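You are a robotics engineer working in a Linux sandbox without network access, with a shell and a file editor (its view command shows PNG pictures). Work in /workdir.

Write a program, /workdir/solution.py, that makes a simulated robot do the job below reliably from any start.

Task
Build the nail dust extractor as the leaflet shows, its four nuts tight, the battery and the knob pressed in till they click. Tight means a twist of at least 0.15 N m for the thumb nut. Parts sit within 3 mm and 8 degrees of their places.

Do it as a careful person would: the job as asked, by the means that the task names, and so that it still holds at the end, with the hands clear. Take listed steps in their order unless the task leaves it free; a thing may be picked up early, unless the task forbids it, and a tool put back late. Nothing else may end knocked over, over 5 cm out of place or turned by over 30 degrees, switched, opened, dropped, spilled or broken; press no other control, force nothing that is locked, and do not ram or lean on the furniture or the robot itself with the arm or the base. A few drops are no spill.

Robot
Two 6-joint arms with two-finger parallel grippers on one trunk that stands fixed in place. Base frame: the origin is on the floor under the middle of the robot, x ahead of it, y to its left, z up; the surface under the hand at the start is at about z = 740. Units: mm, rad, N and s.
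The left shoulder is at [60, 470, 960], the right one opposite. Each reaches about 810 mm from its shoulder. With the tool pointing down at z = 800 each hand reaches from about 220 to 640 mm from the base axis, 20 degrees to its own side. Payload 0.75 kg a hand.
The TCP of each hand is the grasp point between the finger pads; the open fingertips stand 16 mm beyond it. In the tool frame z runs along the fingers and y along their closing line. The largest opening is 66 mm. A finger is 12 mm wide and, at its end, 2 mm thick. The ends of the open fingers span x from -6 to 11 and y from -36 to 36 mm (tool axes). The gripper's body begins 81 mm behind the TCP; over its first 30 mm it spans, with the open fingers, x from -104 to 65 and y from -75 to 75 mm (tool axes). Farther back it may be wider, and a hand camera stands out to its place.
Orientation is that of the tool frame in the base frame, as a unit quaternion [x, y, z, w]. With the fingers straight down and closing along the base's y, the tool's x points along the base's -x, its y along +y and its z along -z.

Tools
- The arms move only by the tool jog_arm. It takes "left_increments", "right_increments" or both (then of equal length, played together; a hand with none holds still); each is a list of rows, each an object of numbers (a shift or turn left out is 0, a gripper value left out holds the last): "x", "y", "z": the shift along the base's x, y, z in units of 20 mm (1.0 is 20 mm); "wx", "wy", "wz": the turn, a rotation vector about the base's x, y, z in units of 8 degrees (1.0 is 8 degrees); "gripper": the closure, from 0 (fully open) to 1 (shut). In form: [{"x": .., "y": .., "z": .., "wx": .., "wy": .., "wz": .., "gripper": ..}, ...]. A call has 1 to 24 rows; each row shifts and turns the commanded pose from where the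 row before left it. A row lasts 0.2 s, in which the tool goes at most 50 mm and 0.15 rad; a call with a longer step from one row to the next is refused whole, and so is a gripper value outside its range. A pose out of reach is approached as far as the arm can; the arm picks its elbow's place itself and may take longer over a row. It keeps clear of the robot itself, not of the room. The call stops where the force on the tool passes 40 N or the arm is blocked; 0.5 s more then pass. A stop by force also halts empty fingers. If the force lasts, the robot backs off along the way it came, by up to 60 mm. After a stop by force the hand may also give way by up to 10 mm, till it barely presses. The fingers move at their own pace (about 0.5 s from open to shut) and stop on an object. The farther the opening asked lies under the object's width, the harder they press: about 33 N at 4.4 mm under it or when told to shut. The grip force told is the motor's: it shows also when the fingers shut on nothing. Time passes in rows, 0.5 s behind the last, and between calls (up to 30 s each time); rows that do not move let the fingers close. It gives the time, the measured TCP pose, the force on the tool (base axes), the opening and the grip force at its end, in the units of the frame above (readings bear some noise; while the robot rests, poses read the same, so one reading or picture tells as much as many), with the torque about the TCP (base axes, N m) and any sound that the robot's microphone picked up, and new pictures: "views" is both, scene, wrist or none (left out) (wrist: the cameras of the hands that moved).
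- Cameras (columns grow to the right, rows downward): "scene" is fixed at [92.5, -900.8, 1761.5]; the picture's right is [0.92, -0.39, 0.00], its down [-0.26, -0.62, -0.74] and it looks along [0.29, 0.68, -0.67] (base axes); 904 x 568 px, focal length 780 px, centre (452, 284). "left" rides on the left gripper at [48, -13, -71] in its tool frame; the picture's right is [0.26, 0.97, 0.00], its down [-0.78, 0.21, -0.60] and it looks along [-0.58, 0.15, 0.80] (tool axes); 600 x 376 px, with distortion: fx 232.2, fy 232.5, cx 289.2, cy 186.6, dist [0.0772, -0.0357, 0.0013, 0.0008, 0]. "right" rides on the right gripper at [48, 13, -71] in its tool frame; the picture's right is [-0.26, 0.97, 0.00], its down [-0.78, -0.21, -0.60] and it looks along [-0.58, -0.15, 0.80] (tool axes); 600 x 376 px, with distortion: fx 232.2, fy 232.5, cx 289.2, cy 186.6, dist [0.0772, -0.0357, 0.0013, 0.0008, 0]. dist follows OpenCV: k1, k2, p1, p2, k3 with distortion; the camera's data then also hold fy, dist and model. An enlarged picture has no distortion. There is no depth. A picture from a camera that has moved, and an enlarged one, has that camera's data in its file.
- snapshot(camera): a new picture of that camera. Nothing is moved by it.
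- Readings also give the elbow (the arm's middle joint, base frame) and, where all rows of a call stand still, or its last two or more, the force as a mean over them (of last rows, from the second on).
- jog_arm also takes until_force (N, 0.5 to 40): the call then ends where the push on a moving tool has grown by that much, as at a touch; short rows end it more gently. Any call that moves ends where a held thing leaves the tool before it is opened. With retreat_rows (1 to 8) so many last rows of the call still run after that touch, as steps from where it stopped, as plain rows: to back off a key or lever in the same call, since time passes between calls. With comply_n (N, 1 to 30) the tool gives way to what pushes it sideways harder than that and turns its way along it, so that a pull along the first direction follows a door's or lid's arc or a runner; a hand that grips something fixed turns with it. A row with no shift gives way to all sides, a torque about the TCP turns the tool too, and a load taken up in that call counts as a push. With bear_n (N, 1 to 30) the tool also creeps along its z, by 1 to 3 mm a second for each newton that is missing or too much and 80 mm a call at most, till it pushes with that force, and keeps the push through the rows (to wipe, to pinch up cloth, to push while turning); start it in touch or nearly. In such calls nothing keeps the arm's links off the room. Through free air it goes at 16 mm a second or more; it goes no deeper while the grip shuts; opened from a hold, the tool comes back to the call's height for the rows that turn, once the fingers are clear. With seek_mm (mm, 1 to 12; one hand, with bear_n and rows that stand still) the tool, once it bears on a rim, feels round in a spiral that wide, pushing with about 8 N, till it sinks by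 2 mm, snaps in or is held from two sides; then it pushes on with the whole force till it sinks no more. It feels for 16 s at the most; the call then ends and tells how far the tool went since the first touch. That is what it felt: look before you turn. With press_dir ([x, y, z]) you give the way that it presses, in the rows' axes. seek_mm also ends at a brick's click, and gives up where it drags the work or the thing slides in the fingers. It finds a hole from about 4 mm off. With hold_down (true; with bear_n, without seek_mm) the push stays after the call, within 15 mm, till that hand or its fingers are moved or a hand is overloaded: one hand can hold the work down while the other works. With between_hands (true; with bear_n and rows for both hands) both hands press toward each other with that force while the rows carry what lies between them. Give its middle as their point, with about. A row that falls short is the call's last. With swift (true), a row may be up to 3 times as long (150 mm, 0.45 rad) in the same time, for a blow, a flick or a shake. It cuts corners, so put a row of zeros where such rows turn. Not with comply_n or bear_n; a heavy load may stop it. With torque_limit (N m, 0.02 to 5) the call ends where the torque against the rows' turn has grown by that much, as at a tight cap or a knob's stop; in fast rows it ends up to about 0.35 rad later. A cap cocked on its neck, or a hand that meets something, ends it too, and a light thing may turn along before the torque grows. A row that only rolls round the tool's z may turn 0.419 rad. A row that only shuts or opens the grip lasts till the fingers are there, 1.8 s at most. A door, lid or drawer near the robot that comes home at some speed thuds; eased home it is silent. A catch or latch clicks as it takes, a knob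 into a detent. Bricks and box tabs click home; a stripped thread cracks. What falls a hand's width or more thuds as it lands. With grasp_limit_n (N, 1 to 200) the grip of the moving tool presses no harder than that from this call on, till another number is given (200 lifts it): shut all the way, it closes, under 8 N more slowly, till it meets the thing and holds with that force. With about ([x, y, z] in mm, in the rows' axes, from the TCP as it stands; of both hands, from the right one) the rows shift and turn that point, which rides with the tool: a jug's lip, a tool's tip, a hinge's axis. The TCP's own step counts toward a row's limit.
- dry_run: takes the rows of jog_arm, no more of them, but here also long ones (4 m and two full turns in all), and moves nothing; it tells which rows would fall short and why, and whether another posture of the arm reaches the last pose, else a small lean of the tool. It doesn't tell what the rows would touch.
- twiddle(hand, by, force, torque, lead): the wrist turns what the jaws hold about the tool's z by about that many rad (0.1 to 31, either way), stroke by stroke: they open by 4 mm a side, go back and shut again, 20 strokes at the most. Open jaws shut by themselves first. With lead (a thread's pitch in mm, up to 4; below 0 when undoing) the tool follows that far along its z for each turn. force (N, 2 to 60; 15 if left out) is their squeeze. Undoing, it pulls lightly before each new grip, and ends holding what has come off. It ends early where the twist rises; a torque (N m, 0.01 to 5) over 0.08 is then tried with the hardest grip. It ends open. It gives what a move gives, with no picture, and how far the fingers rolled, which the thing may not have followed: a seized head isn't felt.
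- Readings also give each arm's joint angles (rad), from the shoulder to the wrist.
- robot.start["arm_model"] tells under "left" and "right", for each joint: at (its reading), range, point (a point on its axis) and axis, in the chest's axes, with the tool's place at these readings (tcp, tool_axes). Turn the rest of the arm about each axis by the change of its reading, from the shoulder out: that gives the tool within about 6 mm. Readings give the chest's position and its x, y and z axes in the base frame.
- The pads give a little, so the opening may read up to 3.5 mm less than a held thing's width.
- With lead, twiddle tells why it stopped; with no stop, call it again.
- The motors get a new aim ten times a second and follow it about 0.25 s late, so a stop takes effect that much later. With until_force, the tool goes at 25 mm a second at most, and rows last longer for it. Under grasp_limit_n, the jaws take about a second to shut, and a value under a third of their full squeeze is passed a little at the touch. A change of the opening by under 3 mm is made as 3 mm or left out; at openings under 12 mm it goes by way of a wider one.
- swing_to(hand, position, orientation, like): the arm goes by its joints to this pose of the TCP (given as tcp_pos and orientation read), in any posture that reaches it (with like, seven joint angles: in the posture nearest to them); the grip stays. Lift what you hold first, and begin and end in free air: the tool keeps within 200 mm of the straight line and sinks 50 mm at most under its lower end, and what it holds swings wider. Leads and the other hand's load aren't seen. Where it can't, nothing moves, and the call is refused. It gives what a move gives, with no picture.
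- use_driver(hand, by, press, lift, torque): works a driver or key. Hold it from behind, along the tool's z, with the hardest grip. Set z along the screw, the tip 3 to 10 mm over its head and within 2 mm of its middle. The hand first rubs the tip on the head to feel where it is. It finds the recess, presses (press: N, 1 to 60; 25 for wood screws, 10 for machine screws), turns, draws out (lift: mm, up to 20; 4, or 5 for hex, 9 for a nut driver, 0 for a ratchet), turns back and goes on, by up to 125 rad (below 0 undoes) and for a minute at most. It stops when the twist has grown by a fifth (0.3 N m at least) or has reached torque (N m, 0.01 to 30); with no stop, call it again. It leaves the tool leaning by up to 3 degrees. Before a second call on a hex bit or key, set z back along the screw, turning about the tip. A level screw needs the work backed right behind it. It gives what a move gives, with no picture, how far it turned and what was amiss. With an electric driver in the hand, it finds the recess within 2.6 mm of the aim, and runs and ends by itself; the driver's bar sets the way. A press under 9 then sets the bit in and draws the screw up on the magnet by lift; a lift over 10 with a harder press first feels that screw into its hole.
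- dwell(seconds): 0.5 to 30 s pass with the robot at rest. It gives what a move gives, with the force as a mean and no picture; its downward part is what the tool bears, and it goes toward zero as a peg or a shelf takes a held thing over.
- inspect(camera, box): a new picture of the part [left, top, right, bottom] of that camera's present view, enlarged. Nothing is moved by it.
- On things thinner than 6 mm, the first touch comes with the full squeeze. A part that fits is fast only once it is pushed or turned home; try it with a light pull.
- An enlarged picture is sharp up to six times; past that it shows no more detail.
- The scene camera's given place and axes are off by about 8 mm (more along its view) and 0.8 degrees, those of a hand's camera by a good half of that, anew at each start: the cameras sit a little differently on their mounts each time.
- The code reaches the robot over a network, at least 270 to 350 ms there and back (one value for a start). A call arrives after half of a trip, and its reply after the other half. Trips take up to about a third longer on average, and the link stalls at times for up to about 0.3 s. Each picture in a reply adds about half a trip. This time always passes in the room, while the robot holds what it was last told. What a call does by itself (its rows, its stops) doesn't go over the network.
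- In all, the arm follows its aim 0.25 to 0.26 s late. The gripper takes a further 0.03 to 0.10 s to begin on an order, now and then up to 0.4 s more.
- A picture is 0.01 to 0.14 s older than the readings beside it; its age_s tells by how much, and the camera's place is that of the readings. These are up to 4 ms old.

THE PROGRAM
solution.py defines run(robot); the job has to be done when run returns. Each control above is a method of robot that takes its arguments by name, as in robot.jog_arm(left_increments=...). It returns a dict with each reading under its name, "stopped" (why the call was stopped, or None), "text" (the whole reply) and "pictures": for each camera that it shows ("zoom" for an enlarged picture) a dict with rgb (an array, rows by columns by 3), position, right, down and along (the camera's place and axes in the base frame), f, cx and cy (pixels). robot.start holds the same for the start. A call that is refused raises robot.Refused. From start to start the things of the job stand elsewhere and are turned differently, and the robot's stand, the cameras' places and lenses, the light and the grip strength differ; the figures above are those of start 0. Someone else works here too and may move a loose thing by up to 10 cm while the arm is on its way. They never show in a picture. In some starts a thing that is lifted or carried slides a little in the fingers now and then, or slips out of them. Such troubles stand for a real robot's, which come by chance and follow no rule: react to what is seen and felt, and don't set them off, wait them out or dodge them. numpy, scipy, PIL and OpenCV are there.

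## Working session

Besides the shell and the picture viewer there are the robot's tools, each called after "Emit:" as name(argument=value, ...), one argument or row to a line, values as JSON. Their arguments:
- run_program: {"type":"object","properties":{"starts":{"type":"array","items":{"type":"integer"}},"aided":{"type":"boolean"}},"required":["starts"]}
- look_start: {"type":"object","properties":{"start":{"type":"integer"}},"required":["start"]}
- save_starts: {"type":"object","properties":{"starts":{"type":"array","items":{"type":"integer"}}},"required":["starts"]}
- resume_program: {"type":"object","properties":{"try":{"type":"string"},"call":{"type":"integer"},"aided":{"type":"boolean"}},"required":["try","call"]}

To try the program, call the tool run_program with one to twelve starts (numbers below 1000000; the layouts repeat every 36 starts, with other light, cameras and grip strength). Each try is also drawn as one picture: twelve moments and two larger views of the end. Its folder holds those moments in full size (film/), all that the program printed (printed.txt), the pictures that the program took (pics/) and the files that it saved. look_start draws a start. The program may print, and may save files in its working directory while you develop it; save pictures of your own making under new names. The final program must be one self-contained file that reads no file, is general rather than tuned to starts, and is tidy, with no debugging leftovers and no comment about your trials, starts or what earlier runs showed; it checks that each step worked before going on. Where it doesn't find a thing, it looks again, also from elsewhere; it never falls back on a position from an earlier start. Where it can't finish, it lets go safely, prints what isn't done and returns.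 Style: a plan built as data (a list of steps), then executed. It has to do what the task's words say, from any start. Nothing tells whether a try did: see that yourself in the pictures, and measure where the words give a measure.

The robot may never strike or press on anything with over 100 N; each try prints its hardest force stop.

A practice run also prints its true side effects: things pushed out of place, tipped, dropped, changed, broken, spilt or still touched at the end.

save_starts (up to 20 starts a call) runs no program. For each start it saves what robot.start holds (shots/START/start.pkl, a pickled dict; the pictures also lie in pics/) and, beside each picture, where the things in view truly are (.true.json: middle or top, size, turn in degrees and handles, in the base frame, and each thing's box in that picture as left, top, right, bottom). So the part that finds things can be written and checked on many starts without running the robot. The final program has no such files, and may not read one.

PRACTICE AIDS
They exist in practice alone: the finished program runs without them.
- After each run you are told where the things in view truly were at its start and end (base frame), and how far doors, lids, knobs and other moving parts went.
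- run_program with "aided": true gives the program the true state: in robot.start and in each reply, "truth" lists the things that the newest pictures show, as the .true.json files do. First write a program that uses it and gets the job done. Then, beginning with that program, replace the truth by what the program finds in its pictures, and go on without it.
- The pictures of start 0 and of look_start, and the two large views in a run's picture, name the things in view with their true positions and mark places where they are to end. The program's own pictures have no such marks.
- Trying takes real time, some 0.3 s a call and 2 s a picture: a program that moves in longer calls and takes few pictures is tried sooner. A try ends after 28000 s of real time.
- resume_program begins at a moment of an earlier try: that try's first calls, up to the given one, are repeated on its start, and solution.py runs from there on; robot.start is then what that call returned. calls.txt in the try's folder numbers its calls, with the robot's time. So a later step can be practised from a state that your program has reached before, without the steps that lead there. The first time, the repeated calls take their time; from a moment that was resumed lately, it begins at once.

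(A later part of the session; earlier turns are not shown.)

```bash
cd /workdir && cat src/g_survey.py src/h_finder.py
```

```text
# ---------------------------------------------------------------- finding the housing

HOUSING_CORNERS = np.array([(x, y, 60) for x in (-82, 132) for y in (-134, 82)])


def merit(fit):
    return fit.quality * min(1, fit.count / 300)


def find_housing(bench):
    """Looks over the table till the housing shows, and makes it the mark for the calibration."""
    arm = bench.arms[0]
    for place, lean in (((350, 100, 1040), 0), ((370, 200, 1060), 0.2), ((330, 30, 1060), 0.25), ((300, 150, 1080), 0.1)):
        bench.travel(arm, hand_pose(place, 0, lean))
        view = arm.look()
        guesses = search([view], HOUSING, grid([470, 80, TABLE], 130, 200, 8), np.radians(np.arange(-180, 180, 5.0)), 8)
        fit = max((Fit([view], HOUSING, guess, moved_spread(spread(9, 4), guess[:3, 3] - view.eye)
                       + spread([10, 10, 1], [0.1, 0.1, 4])) for _, guess in guesses), key=merit)
        if merit(fit) > 0.48:
            bench.calibration.add_mark("housing", flat([*fit.pose[:2, 3], TABLE], yaw_of(fit.pose)))
            bench.calibration.add(arm, view, "housing", fit)
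            bench.lay_out(bench.calibration.mark("housing"))
            return
    raise Trouble("the housing isn't to be seen")


def telling_poses(bench, arm, count):
    """Poses from which a view of the housing tells most about the arm."""
    calibration, options = bench.calibration, []
    target = carry(bench.housing, (20, -30, 50))
    for _ in range(2500):
        distance, *angles = bench.chance.uniform([200, -2, -0.4, -0.5], [420, 2, 0.8, 0.5])
        tool = bench.aimed(arm, target, distance, *angles)
        q = arm.easy_posture(tool)
        if q is not None and abs(q[3]) < 1 and len(options) < 250 and bench.room(carry(tool, arm.skin()), enough=70).min() > 60:
            camera = arm.camera(tool)
            noise = moved_spread(spread(0.25, 0.06), target - camera[:3, 3]) + spread(distance ** 2 / 3e5, distance / 3000)
            options.append((tool, calibration.miss(arm, q, "housing", camera, bench.housing)[1], noise))
    doubt, chosen = calibration.covariance, []
    while options and len(chosen) < count:
        gains = [np.linalg.det(slopes @ doubt @ slopes.T + noise) / np.linalg.det(noise) for _, slopes, noise in options]
        tool, slopes, noise = options.pop(np.argmax(gains))
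        doubt = doubt - doubt @ slopes.T @ np.linalg.solve(slopes @ doubt @ slopes.T + noise, slopes @ doubt)
        chosen.append(arm.posture(tool))
    return chosen


def sight_housing(bench, arm):
    """Adds the present view of the housing to the calibration, if it shows well."""
    view = arm.look()
    guess, doubt = bench.calibration.expect(arm, view, "housing")
    twists = bench.chance.multivariate_normal(np.zeros(6), doubt, 25 if np.trace(doubt[:3, :3]) > 50 else 2)
    starts = [guess] + [nudged(guess, twist, guess[:3, 3]) for twist in twists]
    fit = max((Fit([view], HOUSING, guess, doubt, start=start) for start in starts), key=merit)
    fit = Fit([arm.zoom(carry(fit.pose, HOUSING_CORNERS), 12), view], HOUSING, guess, doubt * 25, Fit.FINE, fit.pose)
    if merit(fit) > 0.48:
        bench.calibration.add(arm, view, "housing", fit)
        bench.lay_out(bench.calibration.mark("housing"))


def calibrate(bench):
    def missing():
        return 10 - sum(sighting[0] is arm for sighting in bench.calibration.sightings)

    for arm in bench.arms:
        arm.anchor()
    if not bench.calibration.marks:
        find_housing(bench)
    for arm in bench.arms:
        for _ in range(3):
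            postures = telling_poses(bench, arm, missing())
            while postures:
                q = postures.pop(np.argmin([np.abs(q - arm.aim).max() for q in postures]))
                goal = arm.chain.forward(q + arm.offsets)
                if bench.way(arm, goal) is not None:
                    bench.travel(arm, goal)
                    sight_housing(bench, arm)
        if missing() > 3:
            raise Trouble("the %s arm can't be calibrated" % arm.side)
        arm.slack = 1.5


# ---------------------------------------------------------------- finding the parts

def work_space(bench, height):
    """Spots where parts may lie: just over the table, and over what stands on it up to this height."""
    spots = grid(bench.middle + [35, -20, 12], 280, 560, 20)
    for _ in range(10):
        spots[bench.room(spots, MATS, 6) < 5, 2] += 10
    return spots[spots[:, 2] < TABLE + height]


def shows_well(view, spots):
    """Which spots lie near, steeply below, and in the part of the picture that the fingers leave free."""
    sights = view.eye - spots
    return ((np.abs(view.project(spots) - [290, 56]) < [270, 46]).all(1) & (np.linalg.norm(sights, axis=1) < 430)
            & (np.linalg.norm(sights[:, :2], axis=1) < 0.9 * sights[:, 2]))


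def sweep(bench, spots, strays):
    """Views that between them show these spots, but for so many stray ones."""
    lens = {arm: View(arm.lens, None) for arm in bench.arms}
    while len(spots) > strays:
        options = []
        for _ in range(600):
            arm = bench.arms[bench.chance.integers(2)]
            target = spots[bench.chance.integers(len(spots))]
            tool = bench.aimed(arm, target, *bench.chance.uniform([260, -1.6, -0.5], [340, 1.6, 0.7]))
            q, view = arm.easy_posture(tool), lens[arm]
            if q is not None:
                view.pose = arm.camera(tool)
                shown = shows_well(view, spots)
                effort = 1.5 + np.abs(q - arm.aim).max() + 2 * (arm in bench.away)
                options.append((shown.sum() / effort, arm, tool, shown))
        for _, arm, tool, shown in sorted(options, key=lambda option: -option[0])[:60]:
            shown &= bench.in_sight(arm.camera(tool)[:3, 3], spots, MATS)
            if shown.any() and bench.is_free(arm, tool) and bench.way(arm, tool) is not None:
                break
        else:
            return
        bench.travel(arm, tool)
        spots = spots[~shown]
        yield arm.look()


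def find_props(bench, views):
    """The mats and the leaflet, which the hands have to keep clear of."""
    for name, (shape, offset, reach) in PROPS.items():
        spot = bench.middle + offset
        near = [view.behind(bench.solids(but=["leaflet"])) for view in
                sorted(views, key=lambda view: -view.shows(spot + shape.edges[:, :3]).sum())[:8]]
        guesses = search(near, shape, grid(spot, *reach, 6), np.radians(np.arange(-24, 25, 2.0)), 4, 3)
        fit = max((Fit(near, shape, guess, spread([6, 6, 1], [0.1, 0.1, 2]), Fit.WIDE) for _, guess in guesses),
                  key=lambda fit: fit.support)
        if fit.quality > 0.25:
            yield name, (shape, flat([*fit.pose[:2, 3], TABLE], yaw_of(fit.pose)))


def around(middle, half):
    return np.array([middle + half * np.array([x, y, 0]) for x in (-1, 1) for y in (-1, 1)])


def stride_of(views, kind, place):
    """The size in pixels of the smallest detail worth fitting."""
    scale = min(view.focal[0] / view.depth(place[:3, 3]) for view in views)
    return float(np.clip(scale * kind.shape.step / 3.5, 1, 2.5))


def evidence(fit, kind):
    """Grows with the length of the edges that the pictures bear out, and shrinks with that of the others."""
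    return (fit.support - 0.45 * fit.count) * kind.shape.step


def refit(views, kind, guess, doubt, blurs=Fit.NEAR):
    return Fit(views, kind.shape, guess, doubt, blurs, stride=stride_of(views, kind, guess))


def rivals_at(view, spot, kinds, reach):
    """The best fits near a spot of these kinds of parts, in the ways that they may lie, each with its kind."""
    rivals = []
    for kind in kinds:
        places = grid(spot - 7 * UP, reach, reach, kind.shape.step * 1.5)
        for stance in sorted(kind.stances + kind.leanings, key=lambda stance: not is_level(stance)):
            if not is_level(stance) and any(fit.quality > 0.72 and is_level(fit.pose) for fit, other in rivals if other is kind):
                break
            span = 2 * np.pi / ((kind.turns or 99) if is_level(stance) else 1)
            doubt = spread([3, 3, 5], [1.5, 1.5, 8] if is_level(stance) and not kind.turns else [6, 6, 8])
            guesses = search([view], kind.shape, places, np.arange(0, span, 0.13 if kind.turns else 0.26), 4, 3, stance)
            fits = [refit([view], kind, guess, doubt, Fit.WIDE) for _, guess in guesses]
            rivals += [(fit, kind) for fit in sorted(fits, key=lambda fit: -evidence(fit, kind))[:2] if fit.quality > 0.38]
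    return sorted(rivals, key=lambda rival: -evidence(*rival))[:8]


def settled(views, kind, guess):
    """The fit to several views; a level one, unless a tilted one is clearly better."""
    fit = refit(views, kind, guess, spread([4, 4, 6], 8), Fit.WIDE)
    middle, upright = carry(fit.pose, kind.middle), fit.pose[:3, np.abs(fit.pose[2, :3]).argmax()]
    if not kind.turns and abs(fit.pose[2, 2]) < 0.7:
        level = flat(middle, heading(fit.pose[:3, 2])) @ pose(axes=kind.stances[1][:3, :3]) @ pose(-kind.middle)
    else:
        level = nudged(fit.pose, np.r_[0, 0, 0, np.cross(upright * np.sign(upright[2]), UP)], middle)
    level = refit(views, kind, level, spread(3, [0.05, 0.05, 5]))
    for joint in fit, level:
        singles = [refit([view], kind, joint.pose, spread(1, 0.2)) for view in views]
        joint.support, joint.count = sum(single.support for single in singles), sum(single.count for single in singles)
    return level if level.support > 0.96 * fit.support else fit


def verdict(views, rivals):
    """The rival that the views bear out best. A part is taken to stand upright unless they clearly tell otherwise."""
    def weight(rival):
        return evidence(*rival) * (1.0 if is_upright(rival[0].pose) else 0.85)
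    return max(((settled(views, kind, fit.pose), kind) for fit, kind in rivals), key=weight)


class Finder:
    """Finds the parts on the table."""
    GOOD = 0.52

    def __init__(self, bench):
        self.bench = bench

    def missing(self, kind):
        return KIT[kind] - sum(thing.kind is kind for thing in self.bench.things)

    def unexplained(self, eye, spot, kind):
        """Where a part lies that shows in line with a spot on the table; None if what is known explains it."""
        bench = self.bench
        ray = spot + np.outer(np.arange(108, -7, -3), (eye - spot) / (eye - spot)[2])
        if not bench.in_sight(eye, spot[None], {*bench.props, *bench.things} - {"leaflet"}).all() or any(
                np.linalg.norm(ray - thing.middle, axis=1).min() < thing.kind.radius + 7
                for thing in bench.things if kind.colour and thing.kind.colour == kind.colour):
            return None
        blocked = np.flatnonzero(bench.room(ray[:-2], MATS, 4) < 3)
        spot = ray[max(0, blocked[0] - 2)] if len(blocked) else spot
        return spot if (np.abs(spot - bench.middle - [35, -20, 0])[:2] < [310, 600]).all() else None

    def colour_clues(self, views, colour):
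        clues = []
        for view in views:
            for name, pixel, area in view.patches():
                spot = view.on_level(pixel, TABLE + 12)
                if name == colour and PATCH_AREAS[name][0] < area < PATCH_AREAS[name][1]:
                    clues.append((area * min(1, (380 / np.linalg.norm(spot - view.eye)) ** 6), view.eye, spot[0]))
        spots, weights = np.reshape([clue[2] for clue in clues], (-1, 3)), np.array([clue[0] for clue in clues])
        for _, eye, spot in clues:
            near = np.linalg.norm(spots - spot, axis=1) < 0.4 * np.sqrt(PATCH_AREAS[colour][1])
            yield weights[near].sum(), eye, weights[near] @ spots[near] / weights[near].sum()

    def edge_clues(self, views, kind):
        free = grid(self.bench.middle + [0, -20, 10], 200, 560, 9)
        free = free[self.bench.room(free, MATS, 15, 0) > 14]
        for view in views:
            spots = free[view.shows(free) & (np.linalg.norm(free - view.eye, axis=1) < 430)]
            if len(spots):
                score, place = search([view], kind.shape, spots, np.radians(np.arange(0, 180, 10)), 1, 3)[0]
                yield score, view.eye, place[:3, 3] + 4 * UP

    def examine(self, spot, kinds):
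        """Looks at a spot from two sides; gives the part of these kinds that lies there, if any."""
        radius = max(kind.radius for kind in kinds)
        first, arm = self.close_up(spot, radius, 18 + 0.45 * radius)
        rivals = rivals_at(first, spot, kinds, 10 + 0.45 * radius)
        if not rivals:
            return None
        fit, kind = rivals[0]
        second, _ = self.close_up(carry(fit.pose, kind.middle), kind.radius, 22, [first.eye], [arm])
        fit, kind = verdict([first, second], rivals)
        return Thing(kind, fit.pose) if fit.quality > self.GOOD else None

    def close_up(self, spot, radius, margin, unlike=(), arms=None):
        arm, tool = self.bench.vantage(spot, 165 + 1.9 * radius, unlike, arms)
        self.bench.travel(arm, tool)
        return arm.zoom(around(spot, radius + margin)), arm

    def gather(self, views, kinds, height):
        """Follows up what these views show of the missing parts, up to a height above the table."""
        for kind in kinds:
            if not self.missing(kind):
                continue
            clues = self.colour_clues(views, kind.colour) if kind.colour else self.edge_clues(views, kind)
            tried = []
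            for _, eye, spot in sorted(clues, key=lambda clue: -clue[0]):
                if not self.missing(kind) or len(tried) >= KIT[kind] + 6:
                    break
                spot = self.unexplained(eye, spot, kind)
                if spot is not None and spot[2] < TABLE + height and all(
                        np.linalg.norm(spot - other) > 8 + 0.4 * kind.radius for other in tried):
                    tried.append(spot)
                    self.follow_up(spot, kind)

    def follow_up(self, spot, kind):
        kinds = [other for other in KIT if other is kind or kind.colour and other.colour == kind.colour and self.missing(other)]
        try:
            thing = self.examine(spot, kinds)
        except Stopped:
            raise
        except Trouble:
            return
        if thing and self.bench.room(thing.middle[None], MATS, ground=0).min() > 2:
            self.bench.things.append(thing)

    def survey(self):
        """The first look over the table."""
        bench = self.bench
        views = list(sweep(bench, work_space(bench, 15), 50))
        bench.props.update(find_props(bench, views))
        spots = work_space(bench, 15)
        for view in views:
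            spots = spots[~(shows_well(view, spots) & bench.in_sight(view.eye, spots, MATS))]
        self.gather([*views, *sweep(bench, spots, 25)], KIT, 15)
        for _ in range(2):
            self.search(KIT, bench.middle, 700, 15)

    def search(self, kinds, near, reach, height):
        """Looks for the missing parts of these kinds within reach of a place."""
        if any(self.missing(kind) for kind in kinds):
            spots = work_space(self.bench, height)
            spots = spots[np.linalg.norm((spots - near)[:, :2], axis=1) < reach]
            self.gather(list(sweep(self.bench, spots, len(spots) // 80)), kinds, height)
```

```bash
cd /workdir && cat src/i_planner.py
```

```text
# ---------------------------------------------------------------- grips

LEANS = np.radians(np.arange(-40, 51, 5))
TURN_STEP = 0.13


def pinch(turn, middle, tip):
    """The tool pose, turned so, in which the pads cross the upright through the origin at one height, with their tips at another."""
    return shifted(turn, middle * UP - carry(turn, FINGERTIP + UP * (middle - tip) / turn[2, 2]))


def upright_grip(kind, turn, gap=0.0):
    tip = kind.lowest + 5 * abs(turn[2, 0]) + gap / 2 * abs(turn[2, 1])
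    return pinch(turn, max(tip + 1.5, (kind.lowest + kind.highest) / 2), tip)


def low_grip(height, depth, turn, gap=0.0):
    """The tips reach so deep below the middle of something this high, as far as the table lets them."""
    tip = max(height / 2 + depth * turn[2, 2], 1.2 + 5 * abs(turn[2, 0]) + gap / 2 * abs(turn[2, 1]))
    return pinch(turn, max(tip + 1, height / 2), tip)


def square_grips(kind, extent, sides, upright):
    """Grips that hold a part as it lies: tool pose, width held, room needed between the fingers, and cost."""
    for (yaw, width, length), lean in itertools.product(sides, LEANS):
        turn = hand_pose((0, 0, 0), yaw, lean)
        for grip, cost in [(upright_grip(kind, turn), 0)] if upright else [(low_grip(extent[2], 3.5, turn), 0),
                                                                           (low_grip(extent[2], 1, turn), 0.6)]:
            for offset in (0, 22, -22, 44, -44):
                if not offset or abs(offset) < length / 2 - 17:
                    yield shifted(grip, carry(flat((0, 0, 0), yaw), [offset, 0, 0])), width, width, cost + abs(offset) / 45


def skew_grips(kind, extent, sides):
    """Grips that meet a block askew. They reach farther, but are good only for bringing it nearer."""
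    for (yaw, width, length), lean, skew, roll in itertools.product(sides, LEANS[::2], np.arange(-3, 4) * 0.17, np.arange(-3, 4) * 0.12):
        span = (width / np.cos(skew) + (14 + 18 * abs(np.tan(lean))) * abs(np.tan(skew))) / np.cos(roll)
        grip = low_grip(extent[2], 5, hand_pose((0, 0, 0), yaw + skew, lean) @ pose(axes=spin([roll, 0, 0])), span + 7)
        if (skew or roll) and span < 59 and carry(grip, FINGERTIP)[2] + width / 2 * abs(grip[2, 1]) < extent[2] - 4:
            for offset in (0, 20 - length / 2, length / 2 - 20):
                yield (shifted(grip, carry(flat((0, 0, 0), yaw), [offset, 0, 0])), width, span,
                       1 + 3 * abs(skew) + 5 * abs(roll) + abs(offset) / 60)


@functools.lru_cache(64)
def grips_for(kind, extent, upright, skew):
    if kind.handle and upright:
        sides = [(yaw, kind.width, 0) for yaw in np.arange(24) * np.pi / 12]
    elif upright:
        sides = [(yaw, kind.width, min(extent[0], 83 if kind is FRAME else 200)) for yaw in (0, np.pi)]
    else:
        sides = [(i * np.pi / 2, extent[1 - i % 2], extent[i % 2]) for i in range(4)
                 if extent[1 - i % 2] < 50 and (kind.turns or i % 2 == 0)]
    rows = list(square_grips(kind, extent, sides, upright))
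    if skew and kind.turns and max(extent[1:]) < 50:
        rows += skew_grips(kind, extent, sides)
    return [np.array(column) for column in zip(*rows)] or [np.zeros((0, 4, 4)), *np.zeros((3, 0))]


class Grips:
    """The tool poses in a part's frame by which it can be taken as it lies."""

    def __init__(self, kind, place, skew=False):
        axis = np.abs(place[2, :3]).argmax()
        up, along = np.eye(3)[axis] * np.sign(place[2, axis]), np.eye(3)[2 if axis == 0 else 0]
        if not kind.turns and not is_level(place):
            up, along = place[2, :3], unit(UP - place[2, 2] * place[2, :3])
        axes = np.column_stack([along, np.cross(up, along), up])
        extent = tuple(round(kind.extent(direction), 1) for direction in axes.T)
        poses, self.widths, self.spans, self.costs = grips_for(kind, extent, bool(up[2] > 0.99), skew)
        self.poses = pose(kind.middle - up * extent[2] / 2, axes) @ poses

    def only(self, chosen):
        grips = copy.copy(self)
        grips.__dict__ = {name: values[chosen] for name, values in vars(self).items()}
        return grips


def stances_near(kind, place):
    """The stances that one carry can give a part that lies so, and that don't take it farther from upright.

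    Each comes with the poses, in the part's frame there, from which it falls into that stance when it is let go.
    """
    tilt = tilt_of(place)
    for stance in kind.stances:
        if tilt - 2.2 < tilt_of(stance) < min(tilt + 0.7, 2.2):
            releases = [np.eye(4)] if abs(tilt_of(stance) - tilt) < 0.38 else [inverse(stance) @ raised(stance, 2)]
            if kind.leanings and is_upright(stance) and not is_upright(place):
                releases = [raised(kind.leanings[0], 1.5)]
                releases += [releases[0] @ pose(2 * kind.middle, spin([np.pi, 0, 0]))] * kind.reversible
            yield stance, releases


def strain(arm, tools, rise):
    """How awkward each of these tool poses is for an arm; infinite where it plainly can't take them.

    The arm is least exact when it is stretched out, and when the hand is in line with the forearm.
    """
    fingers = tools[..., :3, 2]
    wrists = tools[..., :3, 3] - arm.chain.LINKS[5, 2] * fingers - arm.chain.shoulder
    stretch, out = np.linalg.norm(wrists, axis=-1), np.linalg.norm(wrists[..., :2], axis=-1)
    outwards = (tools[..., :2, :3] * (wrists[..., :2] / out[..., None])[..., None]).sum(-2)
    slope = np.arctan2(wrists[..., 2], out) - np.arccos(np.minimum(stretch / 606, 1))
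    bend = np.arccos(np.clip(outwards[..., 2] * np.cos(slope) + fingers[..., 2] * np.sin(slope), -1, 1))
    lean = np.arccos(np.clip(-fingers[..., 2], -1, 1))
    cost = 2.5 * lean ** 2 + 0.8 * lean + 0.25 * (1 + outwards[..., 0])
    for excess in (lean - 0.7) / 0.12, (stretch - 560) / 45, (stretch - 585) / 10, (0.62 - bend) / 0.18:
        cost += np.maximum(excess, 0) ** 2
    stretch = np.maximum(stretch, np.linalg.norm(wrists + rise * UP, axis=-1))
    clear = tools[..., 2, :] @ [-104, 0, -81, 1] > TABLE + 12
    return np.where(clear & (stretch < 600) & (lean < 0.92) & (bend > 0.2) & (np.abs(tools[..., 2, 1]) < 0.4), cost, np.inf)


def cheapest(costs):
    """The indices of the finite costs, the lowest first."""
    return zip(*np.unravel_index(np.argsort(costs, axis=None)[:np.isfinite(costs).sum()], costs.shape))


class Carry:
    """One way to take a part somewhere. If that isn't its last carry, stop is the pose that it comes to rest in."""

    def __init__(self, thing, arm, grips, index, opening, goal, cost):
        self.thing, self.arm, self.opening, self.goal, self.cost = thing, arm, opening, goal, cost
        self.grip, self.width, self.span = grips.poses[index], grips.widths[index], grips.spans[index]
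        self.stop = None


class Planner:
    """Chooses arms, grips, and places to put a part down on its way."""
    REGRIP, GUESS = 1.5, 1.0

    def __init__(self, bench, shunned=(), graze=0.0):
        """shunned: tool poses at which a grip has failed. graze: how much nearer than usual the hand may come to things."""
        self.bench, self.shunned, self.graze = bench, shunned, graze
        self.known = {}

    def crowding(self, arm, tool, gap, rise, but):
        """The cost of how little room the hand has as it comes down to a pose from so far above; infinite if too little."""
        key = (arm.side, gap, rise, (tool.round(2) + 0.0).tobytes())
            reached = all(arm.posture(raised(tool, height)) is not None for height in (0, rise, -12))
            self.known[key] = self.tightness(tool, gap, but) if reached else np.inf

    def tightness(self, tool, gap, but):
        skin, least = hand_skin(gap), 7
        points, need = carry(tool, skin), np.clip(0.07 * (16 - skin[:, 2]) - 3, -3, 8)
        if (points[:, 2] - TABLE < need + 8 * (skin[:, 2] < -20)).any():
            return np.inf
        for height in (0, 8, 20, 40):
            room = self.bench.room(points + height * UP, but, 12, -100)
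            if (room + self.graze < np.maximum(need + 2, 1.0)).any():
                return np.inf
            least = min(least, room.min()) if height else least
        return (7 - least) / 4

    def opening(self, arm, tool, span, thing):
        """The cost of how little room the fingers have to come down on a part, and how far to open them."""
        wide, narrow = min(span + 13, 66), min(span + 7, 66)
        cost = self.crowding(arm, tool, wide, 40, [thing])
        return (cost, wide) if cost < 0.3 else min((cost, wide), (0.3 + self.crowding(arm, tool, narrow, 40, [thing]), narrow))

    def take_costs(self, grips, place):
        """For each arm, the cost of taking a part that lies so by each grip."""
        tools = place @ grips.poses
        costs = np.array([0.6 * strain(arm, tools, 40) + 0.1 * (arm in self.bench.away) for arm in self.bench.arms]) + grips.costs
        for tool in self.shunned:
            costs += 1.5 * (np.linalg.norm(tools[:, :3, 3] - tool[:3, 3], axis=1) < 30) * (tools[:, :3, 1] @ tool[:3, 1]) ** 4
        return costs

    def lying(self, thing):
        """A part's pose, but no lower than what it lies on."""
        foot = thing.middle[2] - thing.kind.extent(thing.pose[2, :3]) / 2
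        return raised(thing.pose, np.clip(self.bench.support(thing.middle, 0) - foot, 0, 4) * is_level(thing.pose))

    def takes(self, thing, grips, count):
        """The cost for each arm of so many of the easiest grips; the others cost infinitely much."""
        place = self.lying(thing)
        costs = self.take_costs(grips, place)
        kept = np.full(costs.shape, np.inf)
        for a, grip in cheapest(costs):
            kept[a, grip] = costs[a, grip] + self.opening(self.bench.arms[a], place @ grips.poses[grip], grips.spans[grip], thing)[0]
            if np.isfinite(kept).sum() == count:
                break
        return kept

    def direct(self, thing, place, grips, goals, rise, play):
        """The easiest carry from a place to one of the goals, where the fingers open by play; None if there is none."""
        puts, best = np.array(goals)[:, None] @ grips.poses, None
        costs = self.take_costs(grips, place)[:, None] + [strain(arm, puts, rise) for arm in self.bench.arms]
        for a, goal, grip in cheapest(costs):
            arm, cost, limit = self.bench.arms[a], costs[a, goal, grip], best.cost - 0.2 if best else np.inf
            if cost > limit:
                break
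            crowding, opening = self.opening(arm, place @ grips.poses[grip], grips.spans[grip], thing)
            if cost + crowding < limit:
                cost += crowding + self.crowding(arm, puts[goal, grip], grips.spans[grip] + play, rise, [thing])
                best = Carry(thing, arm, grips, grip, opening, goals[goal], cost) if cost < limit else best
        return best

    def resting_places(self, thing, stance):
        """For each free spot, the poses in which a part can lie there in this stance."""
        bench, half = self.bench, np.abs(stance[:3, :3]) @ thing.kind.size / 2
        floor = grid([*bench.middle[:2], TABLE], 320, 480, 4)
        free = [(bench.room(floor + level * UP, [thing], 8) > 5.5) & (floor[:, 0] > bench.middle[0] - 180) for level in (6, 14, 22, 30)]
        outline = np.array(list(itertools.product(*(np.linspace(-h, h, int(h / 3) + 2) for h in np.maximum(half[:2], 14)), [0])))
        turns = np.array([flat((0, 0, 0), yaw) for yaw in np.arange(24) * np.pi / 12])
        outlines = outline @ turns[:, :3, :3].transpose(0, 2, 1) - floor[0]
        for spot in grid([*bench.middle[:2], 0], 175, 350, 25):
            spot[2] = bench.support(spot, 2 * half[:2].min())
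            level, cells = int(spot[2] - TABLE) // 8, np.rint((outlines + spot) / 4).astype(int) @ [1, 161, 0]
            clear = (free[level][cells] & free[level + 1][cells]).all(1)
            if clear.any():
                yield pose(spot) @ turns[clear] @ stance

    def put_costs(self, thing, grips, goals, rise, play):
        """For each arm, the cost of putting a part at one of the goals by each grip; a guess for all but the easiest."""
        puts, found = np.array(goals)[:, None] @ grips.poses, 0
        costs = np.array([strain(arm, puts, rise) for arm in self.bench.arms]) + grips.costs + self.GUESS
        for a, goal, grip in cheapest(costs):
            crowding = self.crowding(self.bench.arms[a], puts[goal, grip], grips.spans[grip] + play, rise, [thing])
            costs[a, goal, grip] += crowding - self.GUESS
            found += crowding < np.inf
            if found == 100:
                break
        return costs.min(1)

    def stops(self, thing, grips, takes, goals, rise, play):
        """Places to put a part down, each with a lower bound of its route's cost and the pose to let go in."""
        arms, kind = self.bench.arms, thing.kind
        for stance, releases in stances_near(kind, thing.pose):
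            onward, any_yaw = Grips(kind, stance), not kind.turns and is_upright(stance)
            ends = self.put_costs(thing, onward, goals[:1] if any_yaw else goals, rise, play)
            tools, ends = onward.poses[np.isfinite(ends).any(0)], ends[:, np.isfinite(ends).any(0)]
            for places in self.resting_places(thing, stance) if ends.size else ():
                second = (np.array([0.6 * strain(arm, places[:, None] @ tools, 40) for arm in arms]) + ends[:, None]).min((0, 2))
                for release in releases:
                    first = np.array([strain(arm, (places @ release)[:, None] @ grips.poses, 40) for arm in arms]) + takes[:, None]
                    costs = self.REGRIP + 0.6 * first.min((0, 2)) + (second.min() if any_yaw else second)
                    yield from ((costs[i], places[i], places[i] @ release) for i in np.argsort(costs)[:2])

    def route(self, thing, goals, rise, play):
        """The first carry of the easiest way to one of the goals, with at most one stop; None if there is none."""
        start = self.lying(thing)
        best = self.direct(thing, start, Grips(thing.kind, start), goals, rise, play)
        if best and best.cost < self.REGRIP + 0.8:
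            return best
        grips = Grips(thing.kind, start, skew=True)
        takes = self.takes(thing, grips, 240)
        grips, takes = grips.only(np.isfinite(takes).any(0)), takes[:, np.isfinite(takes).any(0)]
        stops = sorted(self.stops(thing, grips, takes, goals, rise, play), key=lambda stop: stop[0]) if takes.size else []
        for bound, place, release in stops[:120]:
            if bound + 0.2 > (best.cost if best else 50):
                break
            first = self.direct(thing, start, grips, [release], 40, 6)
            second = first and self.direct(thing, place, Grips(thing.kind, place), goals, rise, play)
            if second and (not best or self.REGRIP + 0.6 * first.cost + second.cost < best.cost):
                best, first.stop, first.cost = first, place, self.REGRIP + 0.6 * first.cost + second.cost
        return best

    def aside(self, thing, shun=(), distance=0):
        """The first carry to some place that the hands get at easily, at a distance from some spots; None if there is none."""
        def efforts(places):
            costs = [self.take_costs(Grips(thing.kind, place), place).min(1) for place in places[::6]]
            return np.min(costs, 0) + abs(places[0, 1, 3] - self.bench.middle[1]) / 500
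        spots = [places for places in self.resting_places(thing, np.eye(4))
                 if all(np.linalg.norm(places[0, :2, 3] - spot[:2]) > distance + thing.kind.radius for spot in shun)]
        easiest = np.argsort(np.reshape([efforts(places) for places in spots], (-1, 2)), axis=0)[:16:4]
        goals = [place for i in np.unique(easiest) for place in spots[i][::2]]
        how = self.route(thing, goals, 40, 6) if goals else None
        if how and how.stop is None:
            how.stop = how.goal
        return how

    def next_carry(self, things, goals, rise, play):
        """What to do first to get one of these like parts to one of the goals; None if there is nothing.

        A part that lies on the housing comes first, and then the easiest.
        """
        def cost_of(thing):
            how = self.direct(thing, self.lying(thing), Grips(thing.kind, thing.pose), goals, rise, play)
            return thing.middle[2] < TABLE + 40, how.cost if how else np.inf
        for thing in sorted(things, key=cost_of):
            how = self.route(thing, goals, rise, play)
            if not how and not (is_upright(thing.pose) and self.takes(thing, Grips(thing.kind, thing.pose), 5).min() < 0.8):
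                how = self.aside(thing)
            if how:
                return how
        return None

    def stroke(self, nut):
        """The arm that best turns a nut, and its grips on the nut along one clockwise stroke."""
        def suits(tool):
            return arm.easy_posture(tool) is not None and strain(arm, tool, 12) + self.crowding(arm, tool, 36, 12, [nut]) < 5

        options, centre = [], pose(nut.pose[:3, 3])
        for arm, lean in itertools.product(self.bench.arms, LEANS[LEANS >= 0]):
            grips = [raised(upright_grip(NUT, hand_pose((0, 0, 0), heading(nut.middle - arm.chain.shoulder), lean)), 1.5)]
            while len(grips) < 24 and suits(centre @ grips[0]) and suits(centre @ grips[-1]):
                grips = [flat((0, 0, 0), TURN_STEP) @ grips[0], *grips, flat((0, 0, 0), -TURN_STEP) @ grips[-1]]
            if len(grips) > 6:
                options.append((len(grips) * TURN_STEP - 2.5 * lean, arm, grips[1:-1]))
        if not options:
            raise Trouble("no hand can turn the nut")
        return max(options, key=lambda option: option[0])[1:]

    def fingertips_at(self, point, yaws, gap, travel, but):
        """The arm that best brings its fingertips to a point and moves them on from there, and its pose."""
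        tools = np.array([hand_pose((0, 0, 0), yaw, lean) for yaw, lean in itertools.product(yaws, LEANS)])
        tools = np.array([shifted(tool, point - carry(tool, FINGERTIP + [4 * np.sign(round(-tool[2, 0], 1)), 0, 0])) for tool in tools])
        costs = np.array([strain(arm, tools, 30) + strain(arm, pose(travel) @ tools, 30) for arm in self.bench.arms])
        for a, i in cheapest(costs):
            arm = self.bench.arms[a]
            if max(self.crowding(arm, shifted(tools[i], way), gap, 30, but) for way in (0 * UP, travel * UP)) < np.inf:
                return arm, tools[i]
        raise Trouble("no fingertips get to %.0f, %.0f" % tuple(point[:2]))

    def wall_grip(self, shift):
        """The arm and the pose that best draw the housing along by a wall, in line with its middle, and that wall's thickness."""
        housing = self.bench.housing
        along = unit(shift) @ housing[:3, :3]
        axis = np.abs(along).argmax()
        wall, thickness = (105, 54) if axis == 0 and along[0] > 0 else (80 * np.sign(along[axis]), 3.7)
        point = HOUSING_MIDDLE + along * (wall - HOUSING_MIDDLE[axis]) / along[axis]
        point[1 - axis], point[2] = np.clip(point[1 - axis], -32, 32), WALL_TOP - 10
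        yaws = yaw_of(housing) + np.pi / 2 * np.array([1 - axis, 3 - axis])
        return *self.fingertips_at(carry(housing, point), yaws, thickness + 12, shift, []), thickness


def imagined(bench, shift, things):
    """A bench to think things through on, with the housing shifted and only these parts."""
    bench = copy.copy(bench)
    bench.props, bench.things = dict(bench.props), [copy.copy(thing) for thing in things]
    bench.move_housing(shifted(bench.housing, shift))
    return bench


def hindrance(bench, thing, shift=0 * UP, kinds=()):
    """How hard a part would be to take with the housing shifted, and with only these kinds of other parts around."""
    others = [other for other in bench.things if other is not thing and other.kind in kinds and not other.seated]
    bench = imagined(bench, shift, [thing, *others])
    return min(9, Planner(bench).takes(bench.things[0], Grips(thing.kind, thing.pose, skew=True), 12).min())


def blockers(bench, step, limit):
    """The loose parts without which a step's part would have a way under this cost, and the spots that they must keep clear of."""
    def carry_without(others):
        return step.next_carry(Planner(imagined(bench, 0 * UP, [thing for thing in bench.things if thing not in others])))

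    def distance(thing):
        return min(np.linalg.norm(thing.middle - spot) for spot in spots) - thing.kind.radius

    others = [thing for thing in bench.things if not thing.seated and thing is not bench.loose(step.kind)[0]]
    free = carry_without(others)
    if not free or free.cost > limit:
        return [], []
    spots = [free.thing.middle] + ([] if free.stop is None else [free.stop[:3, 3]])
    others = sorted((thing for thing in others if distance(thing) < 150), key=distance, reverse=True)
    for thing in list(others):
        how = carry_without([other for other in others if other is not thing])
        if how and how.cost < free.cost + 1.5:
            others.remove(thing)
    return others[::-1], spots


def dead_ends(bench, steps, shift, in_the_way):
    """For how many of these steps' large parts there would be no way to the seat, with the housing shifted."""
    bench, count = imagined(bench, shift, [thing for thing in bench.things if thing not in in_the_way or thing.kind.turns]), 0
    for step in steps:
        things, how = bench.loose(step.kind), None
        if things and step.kind.turns:
            for _ in range(3):
                how = step.next_carry(Planner(bench))
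                if not how or how.stop is None:
                    break
                how.thing.pose = how.stop
            count += not how or how.stop is not None or how.cost > 8
        for thing in [how.thing] if how else things[:1]:
            thing.pose, thing.seated = bench.housing @ step.seat, True
    return count


def housing_shift(bench, steps):
    """The move towards the robot that best frees the parts behind the housing and brings these steps' seats within reach.

    It comes with the parts that are in its way.
    """
    def gap(thing, shift):
        skin = carry(inverse(bench.housing) @ pose(-shift) @ thing.pose, thing.kind.skin)
        return np.abs(skin - HOUSING_MIDDLE)[:, :2].max(1).min() - 108

    def option(shift):
        housing = shifted(bench.housing, shift)
        in_the_way = [thing for thing in near if gap(thing, shift) < min(35, gap(thing, 0 * UP) - 8)]
        efforts = [step.effort(bench, housing) for step in steps]
        efforts += [hindrance(bench, thing, shift, kinds[kinds.index(thing.kind):]) for thing in near
                    if thing.middle[0] > bench.middle[0] and thing.kind in kinds]
        cost = shift.any() + np.linalg.norm(shift) / 60 + sum(0.5 + (thing.kind.radius / 35) ** 3 for thing in in_the_way)
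        return cost + np.maximum(np.subtract(efforts, 2), 0).sum(), shift, in_the_way

    def has_room(shift):
        foot = carry(bench.housing, grid(HOUSING_MIDDLE + 3 * UP, 108, 108, 6)) + shift
        return foot[:, 0].mean() > bench.middle[0] - 102 and bench.room(foot, ["housing", *bench.things], 8, 0).min() > 5

    kinds = [step.kind for step in steps]
    near = [thing for thing in bench.things if not thing.seated and gap(thing, 0 * UP) < 140]
    options, best = [option(0 * UP)], (np.inf,)
    if options[0][0] < 1.4 and not dead_ends(bench, steps, *options[0][1:]):
        return options[0][1:]
    for length in range(25, 101, 15):
        options += sorted(map(option, filter(has_room, length * compass(30)[13:18])), key=lambda option: option[0])[:1]
    for _, shift, in_the_way in sorted(options, key=lambda option: option[0]):
        best = min(best, (dead_ends(bench, steps, shift, in_the_way), shift, in_the_way), key=lambda option: option[0])
        if not best[0]:
            break
    return best[1:]
```

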